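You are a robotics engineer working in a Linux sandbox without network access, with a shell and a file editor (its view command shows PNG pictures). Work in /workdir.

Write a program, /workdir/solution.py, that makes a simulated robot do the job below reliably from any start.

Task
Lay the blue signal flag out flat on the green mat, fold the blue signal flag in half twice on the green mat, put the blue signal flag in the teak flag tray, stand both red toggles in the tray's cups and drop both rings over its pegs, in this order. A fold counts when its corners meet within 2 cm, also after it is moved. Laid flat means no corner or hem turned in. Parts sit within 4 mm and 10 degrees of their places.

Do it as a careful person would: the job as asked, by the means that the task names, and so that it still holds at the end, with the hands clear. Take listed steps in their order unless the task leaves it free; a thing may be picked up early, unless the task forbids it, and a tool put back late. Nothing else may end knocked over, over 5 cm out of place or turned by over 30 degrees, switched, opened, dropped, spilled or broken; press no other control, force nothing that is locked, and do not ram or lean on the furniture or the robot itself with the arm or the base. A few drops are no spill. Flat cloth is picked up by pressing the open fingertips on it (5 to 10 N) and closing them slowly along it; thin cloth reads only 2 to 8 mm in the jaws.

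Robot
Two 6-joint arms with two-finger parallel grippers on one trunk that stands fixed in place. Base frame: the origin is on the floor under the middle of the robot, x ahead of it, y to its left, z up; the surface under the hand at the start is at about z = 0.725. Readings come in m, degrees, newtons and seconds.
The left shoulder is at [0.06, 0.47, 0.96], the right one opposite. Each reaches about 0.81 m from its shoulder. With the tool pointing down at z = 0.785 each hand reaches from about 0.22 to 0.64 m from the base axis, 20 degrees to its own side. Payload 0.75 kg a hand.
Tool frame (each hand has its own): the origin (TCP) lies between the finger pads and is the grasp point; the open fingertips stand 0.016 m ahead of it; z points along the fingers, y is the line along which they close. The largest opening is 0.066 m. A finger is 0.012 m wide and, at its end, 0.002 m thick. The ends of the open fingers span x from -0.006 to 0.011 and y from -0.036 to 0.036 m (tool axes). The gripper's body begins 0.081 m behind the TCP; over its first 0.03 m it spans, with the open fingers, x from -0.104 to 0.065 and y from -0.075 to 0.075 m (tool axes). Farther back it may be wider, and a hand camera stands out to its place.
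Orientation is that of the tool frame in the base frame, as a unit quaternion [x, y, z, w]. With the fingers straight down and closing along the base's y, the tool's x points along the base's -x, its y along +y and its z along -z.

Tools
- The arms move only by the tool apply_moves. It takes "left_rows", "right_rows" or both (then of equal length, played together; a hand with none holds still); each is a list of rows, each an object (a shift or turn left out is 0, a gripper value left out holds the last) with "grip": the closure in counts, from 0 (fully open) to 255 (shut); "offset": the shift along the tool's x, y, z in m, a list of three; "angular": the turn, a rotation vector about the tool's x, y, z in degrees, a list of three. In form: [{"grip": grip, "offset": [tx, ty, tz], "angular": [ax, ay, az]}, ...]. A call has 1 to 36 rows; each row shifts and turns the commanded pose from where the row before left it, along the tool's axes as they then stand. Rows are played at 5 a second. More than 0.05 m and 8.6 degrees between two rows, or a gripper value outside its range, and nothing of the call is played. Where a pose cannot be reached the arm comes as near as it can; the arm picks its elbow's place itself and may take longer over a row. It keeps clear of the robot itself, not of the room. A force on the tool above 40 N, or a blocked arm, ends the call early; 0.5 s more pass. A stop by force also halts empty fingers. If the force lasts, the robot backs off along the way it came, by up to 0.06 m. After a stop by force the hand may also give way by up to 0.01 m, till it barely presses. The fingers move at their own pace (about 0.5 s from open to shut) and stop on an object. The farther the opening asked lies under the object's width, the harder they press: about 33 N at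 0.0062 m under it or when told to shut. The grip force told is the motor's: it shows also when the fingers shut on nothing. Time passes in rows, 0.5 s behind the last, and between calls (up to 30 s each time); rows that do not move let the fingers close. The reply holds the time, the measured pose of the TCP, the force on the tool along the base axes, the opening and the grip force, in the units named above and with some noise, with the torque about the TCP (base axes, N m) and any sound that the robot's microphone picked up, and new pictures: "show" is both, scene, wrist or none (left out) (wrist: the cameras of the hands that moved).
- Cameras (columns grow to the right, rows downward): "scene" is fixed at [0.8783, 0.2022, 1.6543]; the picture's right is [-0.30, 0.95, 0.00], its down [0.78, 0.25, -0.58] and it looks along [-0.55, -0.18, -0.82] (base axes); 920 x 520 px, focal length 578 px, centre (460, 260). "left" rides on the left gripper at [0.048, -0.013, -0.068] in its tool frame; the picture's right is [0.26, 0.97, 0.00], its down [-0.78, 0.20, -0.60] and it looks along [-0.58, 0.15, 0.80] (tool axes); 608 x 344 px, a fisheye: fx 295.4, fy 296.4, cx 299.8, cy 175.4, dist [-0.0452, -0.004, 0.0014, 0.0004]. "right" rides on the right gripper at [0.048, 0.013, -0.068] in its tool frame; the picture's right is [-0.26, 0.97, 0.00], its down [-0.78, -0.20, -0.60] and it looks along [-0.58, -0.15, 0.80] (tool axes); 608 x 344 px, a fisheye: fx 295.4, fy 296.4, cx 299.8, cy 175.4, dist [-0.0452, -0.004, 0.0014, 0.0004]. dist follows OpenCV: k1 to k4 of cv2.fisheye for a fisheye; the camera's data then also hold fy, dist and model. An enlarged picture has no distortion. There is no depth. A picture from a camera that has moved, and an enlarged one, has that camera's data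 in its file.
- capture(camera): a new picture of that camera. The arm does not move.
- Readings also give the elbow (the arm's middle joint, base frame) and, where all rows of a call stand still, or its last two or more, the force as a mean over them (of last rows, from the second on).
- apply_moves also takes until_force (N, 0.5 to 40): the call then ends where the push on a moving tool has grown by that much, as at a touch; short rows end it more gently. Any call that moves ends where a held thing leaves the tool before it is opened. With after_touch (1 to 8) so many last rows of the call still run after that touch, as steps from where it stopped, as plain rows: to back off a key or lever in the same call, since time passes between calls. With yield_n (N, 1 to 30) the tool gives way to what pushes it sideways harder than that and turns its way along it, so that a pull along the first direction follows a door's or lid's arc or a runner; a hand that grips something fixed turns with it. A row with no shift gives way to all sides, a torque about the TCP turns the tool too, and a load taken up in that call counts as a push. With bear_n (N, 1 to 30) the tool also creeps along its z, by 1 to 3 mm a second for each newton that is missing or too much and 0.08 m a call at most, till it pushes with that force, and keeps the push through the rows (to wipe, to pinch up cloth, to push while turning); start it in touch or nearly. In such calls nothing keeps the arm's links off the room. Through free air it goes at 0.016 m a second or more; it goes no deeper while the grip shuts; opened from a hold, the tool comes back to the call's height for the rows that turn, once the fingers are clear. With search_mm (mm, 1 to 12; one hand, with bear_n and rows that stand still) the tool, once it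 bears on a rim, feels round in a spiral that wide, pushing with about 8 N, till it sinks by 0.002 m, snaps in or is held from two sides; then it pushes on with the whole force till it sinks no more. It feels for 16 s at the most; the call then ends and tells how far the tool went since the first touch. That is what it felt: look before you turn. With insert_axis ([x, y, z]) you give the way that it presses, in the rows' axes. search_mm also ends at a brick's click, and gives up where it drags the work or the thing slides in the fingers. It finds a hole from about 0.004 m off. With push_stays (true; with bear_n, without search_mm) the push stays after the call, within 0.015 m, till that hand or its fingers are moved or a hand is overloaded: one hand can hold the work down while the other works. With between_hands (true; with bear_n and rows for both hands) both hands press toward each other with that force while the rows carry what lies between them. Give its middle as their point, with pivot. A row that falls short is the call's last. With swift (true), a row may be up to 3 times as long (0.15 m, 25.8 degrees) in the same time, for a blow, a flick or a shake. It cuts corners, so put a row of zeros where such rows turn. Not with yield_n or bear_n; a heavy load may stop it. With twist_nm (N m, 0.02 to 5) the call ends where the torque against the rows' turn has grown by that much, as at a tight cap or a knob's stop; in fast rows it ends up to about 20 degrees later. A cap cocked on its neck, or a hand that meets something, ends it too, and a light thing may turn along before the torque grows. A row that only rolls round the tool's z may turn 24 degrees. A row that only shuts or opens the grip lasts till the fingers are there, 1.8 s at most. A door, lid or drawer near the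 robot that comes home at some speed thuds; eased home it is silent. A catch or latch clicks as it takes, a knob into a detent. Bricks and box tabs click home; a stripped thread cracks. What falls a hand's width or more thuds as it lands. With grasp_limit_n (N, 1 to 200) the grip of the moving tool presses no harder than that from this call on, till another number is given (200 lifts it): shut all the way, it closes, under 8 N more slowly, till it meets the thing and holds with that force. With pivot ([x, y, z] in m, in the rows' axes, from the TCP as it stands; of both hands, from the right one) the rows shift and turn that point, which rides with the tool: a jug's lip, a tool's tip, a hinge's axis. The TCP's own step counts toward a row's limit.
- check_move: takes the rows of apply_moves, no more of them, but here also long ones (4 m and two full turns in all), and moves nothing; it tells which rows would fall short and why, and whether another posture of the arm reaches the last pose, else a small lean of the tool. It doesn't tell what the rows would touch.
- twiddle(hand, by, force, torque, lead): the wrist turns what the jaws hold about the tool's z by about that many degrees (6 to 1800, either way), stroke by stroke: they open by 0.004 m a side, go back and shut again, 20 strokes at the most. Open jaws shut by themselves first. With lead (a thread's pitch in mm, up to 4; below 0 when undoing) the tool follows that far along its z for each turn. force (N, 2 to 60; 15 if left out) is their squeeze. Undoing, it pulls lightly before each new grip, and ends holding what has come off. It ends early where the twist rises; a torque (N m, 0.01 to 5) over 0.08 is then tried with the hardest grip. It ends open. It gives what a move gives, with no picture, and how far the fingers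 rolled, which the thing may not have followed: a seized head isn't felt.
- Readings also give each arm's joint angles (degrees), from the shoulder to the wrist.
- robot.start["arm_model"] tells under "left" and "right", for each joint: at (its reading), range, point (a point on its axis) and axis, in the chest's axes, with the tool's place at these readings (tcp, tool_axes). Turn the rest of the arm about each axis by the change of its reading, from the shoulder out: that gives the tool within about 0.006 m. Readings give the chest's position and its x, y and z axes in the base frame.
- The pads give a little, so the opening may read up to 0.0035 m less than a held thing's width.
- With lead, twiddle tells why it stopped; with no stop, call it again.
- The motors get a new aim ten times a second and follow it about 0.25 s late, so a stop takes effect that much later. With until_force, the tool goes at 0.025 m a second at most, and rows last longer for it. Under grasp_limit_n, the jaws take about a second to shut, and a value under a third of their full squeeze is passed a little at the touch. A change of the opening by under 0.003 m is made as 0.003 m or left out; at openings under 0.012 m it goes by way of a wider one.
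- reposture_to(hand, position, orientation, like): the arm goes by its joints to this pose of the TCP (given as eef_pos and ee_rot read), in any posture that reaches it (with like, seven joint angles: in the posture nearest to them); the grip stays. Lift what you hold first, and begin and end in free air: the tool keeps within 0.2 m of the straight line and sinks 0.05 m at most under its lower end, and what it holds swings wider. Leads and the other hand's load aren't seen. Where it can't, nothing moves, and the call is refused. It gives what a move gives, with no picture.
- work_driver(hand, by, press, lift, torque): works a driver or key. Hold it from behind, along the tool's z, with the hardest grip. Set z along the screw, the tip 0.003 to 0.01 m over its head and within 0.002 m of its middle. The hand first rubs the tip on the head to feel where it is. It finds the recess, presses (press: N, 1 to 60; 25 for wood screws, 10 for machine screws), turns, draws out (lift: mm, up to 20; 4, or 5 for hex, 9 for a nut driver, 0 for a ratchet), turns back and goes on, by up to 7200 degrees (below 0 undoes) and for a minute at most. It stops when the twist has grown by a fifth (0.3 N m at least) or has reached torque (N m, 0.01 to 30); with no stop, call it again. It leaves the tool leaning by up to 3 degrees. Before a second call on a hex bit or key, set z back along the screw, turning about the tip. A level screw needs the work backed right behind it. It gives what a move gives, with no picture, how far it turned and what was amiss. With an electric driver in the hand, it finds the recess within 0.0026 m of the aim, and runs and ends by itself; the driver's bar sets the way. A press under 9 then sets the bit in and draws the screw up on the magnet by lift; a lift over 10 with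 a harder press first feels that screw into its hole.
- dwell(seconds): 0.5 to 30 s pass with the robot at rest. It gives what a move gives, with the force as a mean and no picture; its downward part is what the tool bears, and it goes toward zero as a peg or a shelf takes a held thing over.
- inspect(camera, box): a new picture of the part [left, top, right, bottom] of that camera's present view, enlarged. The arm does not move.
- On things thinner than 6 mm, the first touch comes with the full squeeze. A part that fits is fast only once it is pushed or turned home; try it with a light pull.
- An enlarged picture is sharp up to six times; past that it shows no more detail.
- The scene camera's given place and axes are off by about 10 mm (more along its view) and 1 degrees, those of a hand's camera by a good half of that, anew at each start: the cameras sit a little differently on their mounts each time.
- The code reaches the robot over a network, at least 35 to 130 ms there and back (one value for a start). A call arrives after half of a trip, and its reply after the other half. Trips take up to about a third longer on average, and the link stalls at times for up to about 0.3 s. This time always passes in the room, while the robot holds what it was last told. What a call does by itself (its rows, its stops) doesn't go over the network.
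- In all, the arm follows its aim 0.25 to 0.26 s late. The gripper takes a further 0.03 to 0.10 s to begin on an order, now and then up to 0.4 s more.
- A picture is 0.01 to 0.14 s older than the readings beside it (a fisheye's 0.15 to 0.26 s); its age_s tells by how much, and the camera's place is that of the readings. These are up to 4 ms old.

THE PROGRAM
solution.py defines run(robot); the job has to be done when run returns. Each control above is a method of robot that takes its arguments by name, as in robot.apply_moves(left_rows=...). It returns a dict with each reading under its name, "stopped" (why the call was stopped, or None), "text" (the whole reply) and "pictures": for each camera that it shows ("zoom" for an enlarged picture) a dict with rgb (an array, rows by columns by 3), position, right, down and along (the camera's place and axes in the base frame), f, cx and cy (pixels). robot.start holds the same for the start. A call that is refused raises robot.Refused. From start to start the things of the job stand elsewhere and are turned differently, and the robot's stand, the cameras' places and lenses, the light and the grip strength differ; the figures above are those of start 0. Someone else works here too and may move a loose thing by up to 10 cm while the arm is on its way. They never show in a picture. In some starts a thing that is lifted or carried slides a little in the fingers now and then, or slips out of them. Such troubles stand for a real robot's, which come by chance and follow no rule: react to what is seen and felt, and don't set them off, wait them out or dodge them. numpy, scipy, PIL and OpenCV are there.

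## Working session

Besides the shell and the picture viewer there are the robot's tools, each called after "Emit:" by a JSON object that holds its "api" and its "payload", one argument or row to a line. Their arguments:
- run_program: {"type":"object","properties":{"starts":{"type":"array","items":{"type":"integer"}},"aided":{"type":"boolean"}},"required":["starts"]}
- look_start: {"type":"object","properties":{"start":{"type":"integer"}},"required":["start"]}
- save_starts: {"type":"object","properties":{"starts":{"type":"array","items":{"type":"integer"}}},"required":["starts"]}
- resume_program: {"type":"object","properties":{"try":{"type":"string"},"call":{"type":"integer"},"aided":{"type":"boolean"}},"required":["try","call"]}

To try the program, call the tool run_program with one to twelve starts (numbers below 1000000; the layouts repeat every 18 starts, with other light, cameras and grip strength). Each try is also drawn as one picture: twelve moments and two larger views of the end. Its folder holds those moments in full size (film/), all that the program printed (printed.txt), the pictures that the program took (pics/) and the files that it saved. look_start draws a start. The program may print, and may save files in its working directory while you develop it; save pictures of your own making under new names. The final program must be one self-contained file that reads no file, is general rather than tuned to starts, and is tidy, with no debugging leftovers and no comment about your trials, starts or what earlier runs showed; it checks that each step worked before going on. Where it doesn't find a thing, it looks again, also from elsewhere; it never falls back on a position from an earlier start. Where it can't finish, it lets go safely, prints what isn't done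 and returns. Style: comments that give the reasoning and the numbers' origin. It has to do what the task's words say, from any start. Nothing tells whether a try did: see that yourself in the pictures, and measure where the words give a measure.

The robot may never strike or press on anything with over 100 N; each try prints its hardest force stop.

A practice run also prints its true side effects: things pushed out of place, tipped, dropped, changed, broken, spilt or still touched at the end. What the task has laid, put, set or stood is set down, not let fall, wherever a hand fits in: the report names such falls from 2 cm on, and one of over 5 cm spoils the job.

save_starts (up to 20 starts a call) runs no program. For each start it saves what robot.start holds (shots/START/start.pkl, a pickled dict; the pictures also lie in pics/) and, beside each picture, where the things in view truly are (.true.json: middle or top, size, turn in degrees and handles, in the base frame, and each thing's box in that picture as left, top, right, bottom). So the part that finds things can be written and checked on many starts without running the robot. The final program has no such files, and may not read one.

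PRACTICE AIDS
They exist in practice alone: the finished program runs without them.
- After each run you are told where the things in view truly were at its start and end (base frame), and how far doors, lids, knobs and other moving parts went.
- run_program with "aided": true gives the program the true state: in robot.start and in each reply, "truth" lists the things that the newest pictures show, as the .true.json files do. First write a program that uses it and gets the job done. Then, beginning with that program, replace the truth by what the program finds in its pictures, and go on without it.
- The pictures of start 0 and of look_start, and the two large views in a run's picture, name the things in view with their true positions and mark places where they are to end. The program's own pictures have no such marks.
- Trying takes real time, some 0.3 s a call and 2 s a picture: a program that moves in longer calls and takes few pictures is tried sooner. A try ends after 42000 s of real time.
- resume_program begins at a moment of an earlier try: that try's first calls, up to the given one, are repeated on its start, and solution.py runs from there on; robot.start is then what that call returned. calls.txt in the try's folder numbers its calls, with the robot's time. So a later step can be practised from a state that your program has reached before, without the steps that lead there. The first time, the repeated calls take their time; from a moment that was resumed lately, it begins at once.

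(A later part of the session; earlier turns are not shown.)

```bash
cd /workdir && cat src/30_calib.py src/40_touch.py
```

```text
# ---------------------------------------------------------------- calibration on the mat

# The corner of each open fingertip that is nearest to the hand camera, in tool axes.
TIP_CORNERS = np.array([[0.0085, -0.0334, TIP], [0.0085, 0.0334, TIP]])


class Mat:
    """The mat's rectangle: middle x, y and turn. Its axes are ahead and to the left."""

    def __init__(self, x, y, yaw):
        self.place = np.array([x, y, yaw], float)

    @property
    def pose(self):
        return frame(turn(UP * self.place[2]), at(self.place, TABLE))

    @property
    def corners(self):
        signs = np.array([[-1, -1], [1, -1], [1, 1], [-1, 1]])
        return apply(self.pose, np.c_[signs * MAT / 2, np.zeros(4)])


def find_mat(view):
    """The mat as the smallest rectangle round its green, or None."""
    plan = Plan(view, (0.5, 0.0), np.array([0.35, 0.6]), TABLE, 0.003)
    rgb = smooth(plan.rgb)
    parts = blobs(closed(opened(is_green(rgb), 1) | is_blue(rgb), 3))
    if not parts:
        return None
    green = plan.points[parts[0] & is_green(rgb)][:, :2].astype(np.float32)
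    if len(green) < 1000:
        return None
    middle, size, angle = cv2.minAreaRect(green)
    if np.abs(np.sort(size) - MAT).max() > 0.06:
        return None
    return Mat(*middle, np.radians(wrapped(angle + (90 if size[0] > size[1] else 0), 180)))


class MatEdges:
    """The points of one picture where green borders on the grey table."""

    def __init__(self, view):
        self.view = view
        rgb = smooth(view.rgb)
        p, n = edges(rgb[..., 0] + rgb[..., 2], 5)
        inside, outside = sample(rgb, p - 3.5 * n) + 1, sample(rgb, p + 3.5 * n) + 1
        # The table is 1.44 times as bright as the mat in green, and a further 1.23 and
        # 1.19 times in red and blue, whatever the camera's colour cast.
        gain = outside / inside
        gain[:, ::2] /= gain[:, 1:2]
        keep = np.all(np.abs(gain - [1.24, 1.46, 1.19]) < [0.11, 0.22, 0.08], axis=1)
        self.p, self.n, self.table = p[keep][::3], n[keep][::3], outside[keep][::3]
        self.rays = view.own_rays(self.p)
        self.side = np.full(len(self.p), -1)

    def angles(self, corners):
        """The angle by which each point's ray misses each side of the mat."""
        a = apply(inverse(self.view.pose), corners)
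        return self.rays @ unit(np.cross(a, np.roll(a, -1, 0))).T

    def match(self, corners, tolerance):
        """Give each point the side of the mat that it runs along, if it is near enough."""
        here, out, along = (self.view.on_level(self.p + d, TABLE)
                            for d in (0, self.n, self.n[:, ::-1] * [-1, 1]))
        sides = np.roll(corners, -1, 0) - corners
        reach = (here @ sides.T - np.sum(corners * sides, 1)) / np.sum(sides ** 2, 1)
        fits = ((np.abs(unit(along - here) @ unit(sides).T) > 0.93) & (np.abs(reach - 0.5) < 0.6)
                & ((out - here) @ np.cross(sides, UP).T > 0))
        miss = np.where(fits, np.abs(self.angles(corners)), np.inf)
        self.side = np.where(miss.min(1, initial=np.inf) < tolerance, miss.argmin(1), -1)

    def misses(self, corners):
        used = self.side >= 0
        return self.angles(corners)[used, self.side[used]] * 300       # in pixels of a hand camera


def fit_line(points):
    """A line through 2-D points as (normal, offset)."""
    middle = points.mean(0)
    normal = np.linalg.svd(points - middle, full_matrices=False)[2][1]
    return normal, normal @ middle


def find_fingertips(views):
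    """Pixels of the two fingertip corners, and the mask of the open fingers.

    Over pictures from several poses only the fingers stay black throughout.
    """
    value = smooth(np.max([v.rgb for v in views], axis=0).max(2), 0.8)
    dark, light = np.percentile(value, 15), np.percentile(value[:100, 200:400], 10)
    black = value < (dark + light) / 2
    rim, normal = edges(value, 8)
    rim = rim[sample(value, rim - 3 * normal) < (dark + light) / 2]
    tips = []
    # The fingers reach in from both sides; their corners are the extremes up and inward.
    for inward, columns in ((1, slice(120, 300)), (-1, slice(300, 490))):
        window = np.zeros_like(black)
        window[:, columns] = opened(black, 1)[:, columns]
        fingers = blobs(window, 2000)
        if not fingers:
            return None, black
        p = np.argwhere(fingers[0])[:, ::-1]
        way = unit([0.6 * inward, -1])
        corner = p[np.argmax(p @ way)]
        off = rim - corner
        near = np.abs(np.linalg.norm(off, axis=1) - 9) < 5
        flank = off @ [way[1], -way[0]] > 0
        if min(np.sum(near & flank), np.sum(near & ~flank)) < 5:
            return None, black
        normals, offsets = zip(fit_line(rim[near & flank]), fit_line(rim[near & ~flank]))
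        tips.append(np.linalg.solve(normals, offsets))
    return np.array(tips), black


def adjust(rig, mat, seen, fingertips):
    """Fit the mat's place, the joint offsets and the camera mounts to all that was seen."""
    # Each unknown with how far it is expected to be off (m and radians); the
    # figures for joints and mounts follow the robot's data sheet.
    hand_mount = [0.012] * 3 + [0.006] * 3
    unknowns = [(mat, "place", [1.0] * 3), (rig.scene, "mount", [0.02] * 3 + [0.012] * 3)]
    for arm in rig.arms:
        unknowns += [(arm, "offsets", [0.015] * 3 + [0.04] * 3), (arm, "mount", hand_mount)]
    spread = np.concatenate([s for _, _, s in unknowns])
    guess = np.r_[mat.place, np.zeros(len(spread) - 3)]

    def misses(x):
        rest = x * spread + guess
        for owner, name, s in unknowns:
            setattr(owner, name, rest[:len(s)])
            rest = rest[len(s):]
        corners, out = mat.corners, [x]
        for e in seen:
            e.view.place()
            # Play in the joints moves a whole picture, so its points count as a few only.
            out.append(e.misses(corners) * 0.5)
        for view, tool, pixels in fingertips:
            camera = inverse(tool) @ view.told @ nudge(view.owner.mount)
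            ahead = unit(apply(inverse(camera), TIP_CORNERS))
            out.append(np.tile((ahead - view.own_rays(pixels)).ravel() * 300, 4))
        return np.concatenate(out)

    x = (np.concatenate([getattr(o, n) for o, n, _ in unknowns]) - guess) / spread
    for tolerance in (0.16, 0.06, 0.02, 0.008):
        misses(x)
        for e in seen:
            e.match(mat.corners, tolerance)
        x = least_squares(misses, x, loss="soft_l1", x_scale="jac", max_nfev=12).x
    misses(x)


# Poses from which the left hand looks at the mat (the right one mirrors them):
# x, y from the mat's middle line, z, yaw, lean, roll. They differ in every joint,
# so that each joint's offset shows, and they span the places where the hand works.
CALIBRATION_POSES = [
    (0.32, 0.17, 1.00, -10, -15, 0),
    (0.29, 0.16, 0.85, 20, -5, -15),
    (0.30, 0.20, 0.84, -40, 20, 5),
    (0.42, 0.18, 0.85, -125, 0, 0),
    (0.42, 0.21, 0.96, -95, -10, -10),
    (0.45, 0.36, 0.90, -115, 5, 15),
    (0.30, 0.38, 0.85, -65, 10, -10),
]


def calibrate(rig):
    """Find the mat, and with it the true poses of both hands and of all cameras."""
    scene = View(rig.robot.start["pictures"]["scene"], rig.scene)
    mat = find_mat(scene)
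    seen, fingertips = [MatEdges(scene)], []
    for x, y, z, yaw, lean, roll in CALIBRATION_POSES:
        poses = {arm: frame(attitude(arm.side * yaw, lean, arm.side * roll),
                            [x, mat.place[1] + arm.side * y, z]) for arm in rig.arms}
        reply = rig.move(poses, 0.23, rest=2, show="wrist")
        seen += [MatEdges(View(reply["pictures"][arm.name], arm, arm.joints)) for arm in rig.arms]
    for arm in rig.arms:
        views = [e.view for e in seen if e.view.owner is arm]
        pixels, arm.fingers = find_fingertips(views)
        fingertips.append((views[-1], arm.told, pixels))
    adjust(rig, mat, seen, fingertips)
    for camera in [rig.scene] + rig.arms:
        table = np.vstack([e.table[e.side >= 0] for e in seen if e.view.owner is camera])
        camera.balance = np.median(table[:, 1:2] / table, axis=0)
    return mat
# ---------------------------------------------------------------- handling cloth

def lifted(poses, height):
    return {arm: shifted(T, UP * height) for arm, T in poses.items()}


def resting(T):
    """The pose raised so that the lowest edge of leaning fingertips is where their middle was."""
    return shifted(T, -UP * min(x * T[2, 0] for x in (-0.0035, 0.0085)))


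def press(rig, goals, force, opening=JAW, clear=0.005, within=0.0012):
    """Set the fingertips down on their goals, from so far above, and bear on them."""
    goals = {arm: resting(T) for arm, T in goals.items()}
    rig.move(lifted(goals, clear + 0.025), 0.2, jaws={arm: opening for arm in goals})
    rig.move(lifted(goals, clear), 0.05, free=False)
    logarm(rig,'down',lifted(goals,clear))
    rig.settle(lifted(goals, clear), within, tries=3, level=True)
    rig.move(lifted(goals, 0.0005), 0.03, free=False)
    logarm(rig,'touch',goals)
    bear(rig, {arm: force for arm in goals})
    logarm(rig,'bear',goals)


def bear(rig, forces):
    """Push straight down until each hand feels its force."""
    asked = dict(forces)
    for _ in range(4):
        rig.run({arm: [arm.joints] * 2 for arm in forces}, rest=1,
                push={arm: -UP * f for arm, f in asked.items()})
        # On the way down the joints' friction adds about 2 N to the reading.
        felt = {arm: arm.force[2] - 2.0 for arm in forces}
        log('   felt',[round(f,1) for f in felt.values()],[round(f,1) for f in asked.values()])
        if all(-0.2 < felt[arm] / f - 1 < 0.7 for arm, f in forces.items()):
            return
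        for arm, f in forces.items():
            asked[arm] = np.clip(asked[arm] + 0.5 * (f - felt[arm]), 0.6 * f, 1.6 * f)


def slope(arm):
    """How far the line between the fingertips is off level, in radians."""
    return np.arcsin(arm.pose[2, 1])


def levelling(arm, aim=0.0):
    """The command that brings the slope to its aim by the wrist alone and leaves it at ease."""
    T, axes, _ = arm.chain(arm.joints + arm.offsets)
    step = np.linalg.solve(axes[3:].T, (aim - slope(arm)) * unit(np.cross(T[:3, 1], UP)))
    lead = step + STICTION[3:] * np.clip(step / 0.003, -1, 1)
    return np.r_[arm.command[:3], (arm.joints + arm.bend(arm.joints, arm.push))[3:] + lead]


def stroke(rig, arms, openings, force, aims=None):
    """Slide the bearing fingertips through these openings, in stages, levelling as they go."""
    for stage in openings:
        for _ in range(3):
            commands = {arm: [levelling(arm, aims[arm] if aims else 0.0)] * len(stage) for arm in arms}
            reply = rig.play(commands, {arm: [255 * (1 - w / JAW) for w in stage] for arm in arms})
            log('   stroke',stage,[f"{a.name[0]} {np.degrees(slope(a)):.2f} z{(tips_of(a.pose)[2]-TABLE)*1000:.1f} F{a.force[2]:.0f} w{a.width*1000:.1f}" for a in arms],(reply['stopped'] or '')[:60])
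            if not reply["stopped"]:
                break
            # The cloth creeping under the pads can read as a slip, which ends the call and the push.
            for arm in arms:
                arm.push = np.zeros(3)
            stage = stage[-1:] if len(stage) < 3 else [w for w in stage if w < max(a.width for a in arms)] or stage[-1:]
            bear(rig, {arm: force for arm in arms})


SHUTTING = [[JAW], [0.060], [0.053], [0.043], [0.03, 0.016, 0, 0]]


def pinch(rig, arms, force, aims=None):
    """Shut the jaws along the cloth. Steps of 12 mm are slow enough and keep the grip firm."""
    stroke(rig, arms, SHUTTING, force, aims)


def drag(rig, goals, force, speed=0.05):
    """Slide the bearing fingertips to new places; the cloth goes with them."""
    ways = {arm: (tips_of(T) - tips_of(arm.pose)) * [1, 1, 0] for arm, T in goals.items()}
    push = {arm: force * (0.5 * d / (np.linalg.norm(d) + 0.004) - UP) for arm, d in ways.items()}
    rig.move({arm: tips_at(at(tips_of(T), tips_of(arm.pose)[2]), T[:3, :3])
              for arm, T in goals.items()}, speed, push=push)
    logarm(rig,'drag',goals)


class Bar:
    """The hands that hold one fold, moved as if they were joined by a bar."""

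    def __init__(self, poses, way):
        self.poses, self.way = poses, way
        self.middle = at(np.mean([tips_of(T) for T in poses.values()], axis=0), TABLE)

    def at(self, xy, height, swing=0.0, tilt=0.0, lean=0.0):
        """Poses with the bar swung about the vertical, and the fingers tilted to trail."""
        R = turn(UP * np.radians(swing)) @ turn(np.cross(UP, self.way) * np.radians(tilt))
        move = frame(R, at(xy, TABLE + height)) @ frame(np.eye(3), -self.middle)
        more = turn([0, -np.radians(lean), 0])
        return {arm: move @ tips_at(tips_of(T), T[:3, :3] @ more) for arm, T in self.poses.items()}

    def path(self, stations):
        poses = [self.at(*s) for s in stations]
        return {arm: [p[arm] for p in poses] for arm in self.poses}
```

```bash
cd /workdir && cat dev/devtools.py dev/xcommon.py dev/xc2.py
```

```text
import pickle, os, time, traceback
np.set_printoptions(suppress=True,linewidth=200,precision=4)
_f=open("log.txt","w")
def log(*a):
    _f.write(" ".join(str(i) for i in a)+"\n"); _f.flush()
def thing(r,name): return [t for t in r.get('truth',[]) if t['name']==name]
def logflag(rig,tag=''):
    f=thing(rig.reply,'blue signal flag')
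    if f: f=f[0]; log('   flag',tag,f['own_corners'],'open',f['lies_open'],'top',f['top_z'])
    return f
def logarm(rig,tag,goals=None):
    for a in goals or rig.arms:
        log(f"{tag:9s}{a.name[0]} t{rig.reply['t']:.1f} tip",tips_of(a.pose).round(4),'err',((tips_of(a.pose)-tips_of(goals[a]))*1000).round(1) if goals else '','F',a.force,'w',a.width,rig.reply[a.name+'_grasp_force'],rig.reply['stopped'] or '')
def save_cal(rig,mat,name='cal.pkl'):
    pickle.dump(dict(bal=[c.balance for c in [rig.scene]+rig.arms],fingers=[a.fingers for a in rig.arms],mat=mat.place,scene=rig.scene.mount,arms={a.name:(a.offsets,a.mount,a.command,a.grip) for a in rig.arms}),open(name,'wb'))
def load_cal(rig,name,cmd=False):
    d=pickle.load(open(name,'rb')); rig.scene.mount=d['scene']
    for c,b in zip([rig.scene]+rig.arms,d['bal']): c.balance=b
    for a,f in zip(rig.arms,d['fingers']): a.fingers=f
    for a in rig.arms:
        a.offsets,a.mount=d['arms'][a.name][:2]
        if cmd: a.command,a.grip=d['arms'][a.name][2:]
    return Mat(*d['mat'])

_n=[0]
def snap(rig,tag,c=(0.42,0.02),half=0.26,z=TABLE):
    P=rig.scene_view.pixels(np.array([[c[0]+a*half*0.8,c[1]+b*half,z] for a in(-1,1) for b in(-1,1)]))
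    v=rig.look(rig.scene,np.r_[np.maximum(P.min(0),0),np.minimum(P.max(0),[919,519])])
    keep(v,tag); return v
def keep(v,tag):
    _n[0]+=1; cv2.imwrite(f's{_n[0]:02d}_{tag}.jpg',np.clip(v.rgb[...,::-1],0,255).astype(np.uint8))
START=int(os.getcwd().split('start')[-1].split('_')[0])
V=START//18
FAKE=False
def corners(rig,off,stage=0):
    if FAKE and stage==1: return np.array([[.28,.19,TABLE],[.28,-.18,TABLE],[.58,-.18,TABLE],[.58,.19,TABLE]])
    if FAKE and stage==2: return np.array([[.425,.19,TABLE],[.425,-.18,TABLE],[.425,-.18,TABLE],[.425,.19,TABLE]])
    return np.c_[np.array(thing(rig.reply,'blue signal flag')[0]['own_corners'])[:,:2]+off,np.full(4,TABLE)]
def gaps(rig,tag):
    f=thing(rig.reply,'blue signal flag')
    if not f: return
    f=f[0]; C=np.array(f['own_corners']); D=np.linalg.norm(C[:,None]-C,axis=2)*1000
    log('   GAPS',tag,'t',rig.reply['t'],C.tolist(),'open',f['lies_open'],'top',f['top_z'],'| 03',((C[3]-C[0])*1000).round(),'12',((C[2]-C[1])*1000).round(),'01',((C[1]-C[0])*1000).round(),'max',D.max().round())
VIEWS=[]
def pack(v): return dict(rgb=np.clip(v.rgb,0,255).astype(np.uint8),focal=v.focal,centre=v.centre,dist=v.dist,pose=v.pose)
def shot(rig,tag,c=(0.42,0.0),half=0.27):
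    v=snap(rig,tag,c,half); VIEWS.append((tag,'scene',pack(v),thing(rig.reply,'blue signal flag'))); return v
def wrist(rig,arm,tag):
    v=rig.look(arm); keep(v,tag+arm.name[0]); VIEWS.append((tag,arm.name,pack(v),thing(rig.reply,'blue signal flag'))); return v
def viewpoint(arm,target,dist,yaw,lean):
    R=attitude(yaw,lean); d=R@unit([-0.36,arm.side*0.15,0.92]); return frame(R,target-d*dist-R@np.array([0.048,-arm.side*0.013,-0.068]))
def park(a): return frame(attitude(0),[0.27,a.side*0.42,0.93])
def check(paths,tag):
    for a,P in paths.items():
        q=a.joints; out=[]
        for T in P:
            q,ok=a.solve(T,q); out.append(f"{a.stretch(T):.3f}{'' if ok else '!!'}({np.degrees(q[3]):.0f},{np.degrees(q[4]):.0f},{np.degrees(q[5]):.0f})p{platform_gap(T)*1000:.0f}")
        log('   reach',tag,a.name[0],*out)
    if len(paths)==2: log('   handgap',[round(hand_gap(A,B)*1000) for A,B in zip(*paths.values())])
def release(rig,arms,way):
    rig.hold(arms,1,jaws={a:0.02 for a in arms})
    rig.move({a:[shifted(a.pose,way*0.04+UP*0.012),shifted(a.pose,way*0.045+UP*0.07)] for a in arms},0.08)
def run(robot):
    try: run2(robot)
    finally: pickle.dump(VIEWS,open('views.pkl','wb'))
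def rel(rig,tag,w,off,bar):
    """corners relative to the hands: behind the bar, across, height"""
    f=thing(rig.reply,'blue signal flag')
    if not f: return
    C=np.array(f[0]['own_corners'])+np.r_[off,0]; m=np.mean([tips_of(a.pose) for a in rig.arms],axis=0)
    a,b=[tips_of(a.pose) for a in rig.arms]; u=unit((a-b)*[1,1,0]); back=np.cross(u,UP)
    if back[0]<0: back=-back
    log(f"   REL {tag:10s} x{m[0]:.3f} h{(a[2]-TABLE)*1000:.0f},{(b[2]-TABLE)*1000:.0f} back",((C-m)@back*1000).round(),'across',((C-m)@u*1000).round(),'z',((C[:,2]-TABLE)*1000).round(),rig.reply['stopped'] or '')
def rolled(T,r):
    ax=unit(np.cross(T[:3,1],UP)); return tips_at(tips_of(T),turn(ax*(np.radians(r)-np.arcsin(T[2,1])))@T[:3,:3])
def rock(rig,rolls,F,rows=2):
    rig.run({a:a.line([rolled(a.pose,r)],[rows]) for a,r in rolls.items()},rest=1,push={a:-UP*F for a in rolls})
def vfit(rig,arms,F):
    d={}
    for r in (1.8,-1.8):
        rock(rig,{a:r for a in arms},F)
        for a in arms: d.setdefault(a,[]).append((slope(a),tips_of(a.pose)[2]))
    v={a:(p[0][0]+p[1][0])/2-(p[0][1]-p[1][1])/0.068 for a,p in d.items()}
    log('   VFIT',[f'{a.name[0]} {np.degrees(x):.2f}' for a,x in v.items()])
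    rock(rig,{a:np.degrees(x) for a,x in v.items()},F); return v
def let_up(rig,arms):
    rig.run({a:[a.joints]*2 for a in arms},push={a:-UP*1.0 for a in arms})
    rig.move({a:[shifted(a.pose,UP*0.004),shifted(a.pose,UP*0.008),shifted(a.pose,UP*0.035)] for a in arms},0.1)
def flatten(rig,mat,off,x0=0.27):
    L,R=rig.arms
    C=corners(rig,off); my=mat.place[1]
    eL=unit(C[3]-C[0]); eR=unit(C[2]-C[1]); s=0.135; F=6
    pL=C[0]+s*eL+0.012*np.cross(eL,UP); pR=C[1]+s*eR-0.02*np.cross(eR,UP)
    G={L:tips_at(pL,attitude(bearing(eL)-90,10)),R:tips_at(pR,attitude(bearing(eR)+90,10))}
    rig.move(lifted(G,0.08),0.22)
    press(rig,G,F,within=0.004)
    iL=(tips_of(L.pose)-C[0])@np.cross(eL,UP); iR=-(tips_of(R.pose)-C[1])@np.cross(eR,UP)
    def spread(W): return {L:tips_at([x0+s,my+W/2-iL,TABLE],attitude(-90,10)),R:tips_at([x0+s,my-W/2+iR,TABLE],attitude(90,10))}
    drag(rig,spread(0.366),F); gaps(rig,'drag')
    let_up(rig,rig.arms); gaps(rig,'FLAT')
def rel(rig,tag,off):
    f=thing(rig.reply,'blue signal flag')
    if not f: return
    C=np.array(f[0]['own_corners'])+np.r_[off,0]; m=np.mean([tips_of(a.pose) for a in rig.arms],axis=0)
    a,b=[tips_of(a.pose) for a in rig.arms]; u=unit((a-b)*[1,1,0]); back=np.cross(u,UP)
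    if back[0]<0: back=-back
    log(f"   REL {tag:10s} x{m[0]:.3f} h{(a[2]-TABLE)*1000:.0f},{(b[2]-TABLE)*1000:.0f} back",((C-m)@back*1000).round(),'across',((C-m)@u*1000).round(),'z',((C[:,2]-TABLE)*1000).round(),rig.reply['stopped'] or '')
def rel1(rig,tag,off,arm,way):
    f=thing(rig.reply,'blue signal flag')
    if not f: return
    f=f[0]; C=np.array(f['own_corners'])+np.r_[off,0]; m=tips_of(arm.pose); D=np.linalg.norm(C[:,None]-C,axis=2)*1000; ac=np.cross(UP,way); ac=ac if ac[0]>0 else -ac
    log(f"   REL {tag:9s} h{(m[2]-TABLE)*1000:.0f} back",((C-m)@-way*1000).round(),'across',((C-m)@ac*1000).round(),'z',((C[:,2]-TABLE)*1000).round(),'MAX',D.max().round(),'open',f['lies_open'],'top',f['top_z'],'w',arm.width,(rig.reply['stopped'] or '')[:50])
def close_up(rig,tag,p,r):
    c=rig.scene_view.pixels(np.array(p)); h=r/np.linalg.norm(p-rig.scene_view.eye)*rig.scene_view.focal[0]
    v=rig.look(rig.scene,np.clip([c[0]-h*1.3,c[1]-h,c[0]+h*1.3,c[1]+h],0,[919,519,919,519])); keep(v,tag); VIEWS.append((tag,'scene',pack(v),thing(rig.reply,'blue signal flag')))
def swift(rig,P): return rig.run({a:a.line(p,[1]*len(p)) for a,p in P.items()},swift=True,free=False)
def fold1(rig,mat,off,lip='sweep',bias=-0.001,inset=0.016,ex=0.335,relay=None):
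    L,R=rig.arms; my=mat.place[1]
    C=corners(rig,off,1); mL=(C[0]+C[3])/2; mR=(C[1]+C[2])/2; u=unit(mL-mR); way=np.cross(UP,u)
    G={L:tips_at(mL-inset*u-bias*way,attitude(bearing(-u),0)),R:tips_at(mR+inset*u-(bias+0.002)*way,attitude(bearing(u),0))}
    press(rig,G,10); pinch(rig,[L,R],10); C=corners(rig,off,1)
    for a,e in ((L,(0,3)),(R,(1,2))): log('   PINCH 1',a.name[0],'w',a.width,'d',[round(abs((C[i]-tips_of(a.pose))@way)*1000) for i in e])
    G={L:shifted(G[L],u*0.0015),R:shifted(G[R],-u*0.0015)}
    bar=Bar(G,way); sw=wrapped(180-bearing(way)); l=0.117; w=np.array([-1,0]); D=0.235; e=np.array([ex,my])
    rig.move(bar.path([(bar.middle,0.04),(bar.middle,l+0.03)]),0.1)
    t,te,he=(25,42,0.03) if lip=='high' else (25,15,0.014)
    def S(s,h): return (e-w*(D-s),h,sw,t+(te-t)*s/D)
    P=bar.path([S(0,l+0.03)]); check(P,'start'); rig.move(P,0.12,rest=3); rel(rig,'hang',off)
    P=bar.path([S(*x) for x in [(0.09,l-0.005),(0.175,0.06),(0.21,0.04),(0.228,max(he,0.025)),(D,he)]]); check(P,'fling'); swift(rig,P); rel(rig,'L1',off)
    if relay:
        h,dr,tl=relay; back=0.10-np.sqrt(0.112**2-h**2)*0.85
        rig.move(bar.path([(e-w*back*0.45,h*0.65,sw,20),(e-w*back,h,sw,tl)]),0.1); rel(rig,'relift',off)
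        rig.move(bar.path([(e-w*(back-dr),h,sw,tl),(e-w*(back*0.45-dr),h*0.62,sw,tl*0.8),(e+w*dr,0.012,sw,10)]),0.08); rel(rig,'L1b',off)
        e=e+w*(dr-0.035)
    if lip=='sweep':
        rig.move(bar.path([(e,0.02,sw,0)]),0.05,jaws={L:0.045,R:0.045},rest=1)
        rig.move(bar.path([(e+w*0.028,0.022,sw,0),(e+w*0.040,0.012,sw,0),(e+w*0.043,0.001,sw,0)]),0.05,free=False)
        rig.run({a:[a.joints]*2 for a in rig.arms},push={a:-UP*4 for a in rig.arms}); gaps(rig,'pat')
        let_up(rig,rig.arms)
    elif lip=='near':
        rig.move(bar.path([(e+w*0.035,0.012,sw,8)]),0.08); rig.hold([L,R],1,jaws={L:0.02,R:0.02}); rig.move(bar.path([(e+w*0.045,0.025,sw,5),(e+w*0.045,0.08,sw,0)]),0.1)
    else: release(rig,[L,R],at(w,0)*0.5)
    gaps(rig,'FOLD1')
def rel2(rig,tag,off,arm):
    f=thing(rig.reply,'blue signal flag')
    if not f: return
    f=f[0]; C=np.array(f['own_corners'])+np.r_[off,0]-UP*TABLE; m=tips_of(arm.pose)-UP*TABLE; D=np.linalg.norm(C[:,None]-C,axis=2)*1000
    log(f"   REL {tag:8s} tip",(m*1000).round(),'x',(C[:,0]*1000).round(),'y',(C[:,1]*1000).round(),'z',(C[:,2]*1000).round(),'MAX',D.max().round(),'open',f['lies_open'],'top',f['top_z'],'w',arm.width,(rig.reply['stopped'] or '')[:50])
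X=np.array([1.,0,0]); Y=np.array([0,1.,0])
def zoom(rig,arm,tag,box=(160,50,460,260)):
    v=rig.look(arm,box); keep(v,tag+arm.name[0]); VIEWS.append((tag,arm.name+'z',pack(v),thing(rig.reply,'blue signal flag')))
def tr(rig,tag,off,arms):
    f=thing(rig.reply,'blue signal flag')
    if not f: return
    f=f[0]; C=(np.array(f['own_corners'])+np.r_[off,0]-UP*TABLE)*1000; D=np.linalg.norm(C[:,None]-C,axis=2)
    log(f"   REL {tag:8s} t{rig.reply['t']:.0f}",*[f"{a.name[0]}{((tips_of(a.pose)-UP*TABLE)*1000).round().astype(int).tolist()}w{a.width*1000:.1f}" for a in arms],'C',*[c.round().astype(int).tolist() for c in C],f"d03 {D[0,3]:.0f} d12 {D[1,2]:.0f} MAX {D.max():.0f} open",f['lies_open'],'top',f['top_z'],(rig.reply['stopped'] or '')[:40])
def true3(rig,off): return np.array(thing(rig.reply,'blue signal flag')[0]['own_corners'])+np.r_[off,0]

def tilted(R,way,deg): return turn(np.cross(UP,way)*np.radians(deg))@R
def path(ps): return {k:[p[k] for p in ps] for k in ps[0]}
def set_down(rig,G,outs,ws,F,dip,clear=0.014):
    aims={a:-dip/ws[a]*np.sign(T[:3,1]@outs[a]) for a,T in G.items()}
    G={a:resting(rolled(T,np.degrees(aims[a]))) for a,T in G.items()}
    rig.move(lifted(G,clear+0.02),0.2,jaws=ws); rig.move(lifted(G,clear),0.06,free=False)
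    rig.settle(lifted(G,clear),0.0015,tries=2,level=True)
    rig.move(lifted(G,0.0005),0.04,free=False); bear(rig,{a:F for a in G})
    return aims
def squeeze(rig,stages,F,aims):
    """stages: list of {arm:[openings]}"""
    for st in stages:
        for _ in range(3):
            reply=rig.play({a:[levelling(a,aims[a])]*len(w) for a,w in st.items()},{a:[255*(1-x/JAW) for x in w] for a,w in st.items()})
            log('   stroke',[f"{a.name[0]} {w[-1]*1000:.0f} {np.degrees(slope(a)-aims[a]):.2f} z{(tips_of(a.pose)[2]-TABLE)*1000:.1f} F{a.force[2]:.0f} w{a.width*1000:.1f}" for a,w in st.items()],(reply['stopped'] or '')[:60])
            if not reply['stopped']: break
            for a in st: a.push=np.zeros(3)
            st={a:w[-1:] for a,w in st.items()}; bear(rig,{a:F for a in st})
def scoop(rig,G,outs,w,F,dip,fast):
    aims=set_down(rig,G,outs,{a:w for a in G},F,dip)
    st=[[w],[w-0.006],[w-0.013],[max(w-0.026,0),0,0]] if fast else [[w],[w-0.006],[w-0.012]]+[[x] for x in np.arange(w-0.019,0.0115,-0.007)]+[[0,0]]
    squeeze(rig,[{a:s for a in G} for s in st],F,aims)
def let_go(rig,E,way,a,w,off,tag,low=None):
    arms=list(E)
    def back(T): return shifted(T,T[:3,1]*np.sign(T[:3,1]@-way)*w/2)
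    E={k:back(T) for k,T in E.items()}
    rig.move(E,0.04,jaws={k:w for k in arms},rest=1); tr(rig,tag+'open',off,arms)
    S={}
    for k,T in E.items():
        t=np.degrees(np.arcsin(abs(T[2,1]))); p=tips_of(T)+way*(a+w*0.6)
        if low: p[2]=TABLE+low
        S[k]=tips_at(p,tilted(T[:3,:3],way,-0.7*t))
    check({k:[T] for k,T in S.items()},'sweep')
    rig.move({k:[T,shifted(T,UP*0.04)] for k,T in S.items()},0.06); tr(rig,tag+'free',off,arms)
def micro(rig,jobs,off,tag,F=8,dip=0.0005):
    """jobs: {arm:(point on bottom hem, direction into the cloth, gap, yaw)}"""
    ws={k:min(max(j[2]+0.017,0.03),0.06) for k,j in jobs.items()}; d={k:min(j[2]-0.003,0.03) for k,j in jobs.items()}
    G={k:tips_at(p+inn*(0.002+ws[k]/2),attitude(yaw,0)) for k,(p,inn,g,yaw) in jobs.items()}
    aims=set_down(rig,G,{k:-j[1] for k,j in jobs.items()},ws,F,dip,clear=0.018); tr(rig,tag+'down',off,list(G))
    n=int(np.ceil(max(d.values())/0.009)); log('   micro',[(k.name[0],round(ws[k]*1000),round(d[k]*1000)) for k in G])
    for i in range(n+1):
        squeeze(rig,[{k:[max(ws[k]-d[k]*i/n,0.0125)] for k in G}],F,aims)
    tr(rig,tag+'shut',off,list(G))
    for k in G: zoom(rig,k,tag)
    let_up(rig,list(G)); tr(rig,tag+'done',off,list(G))
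```

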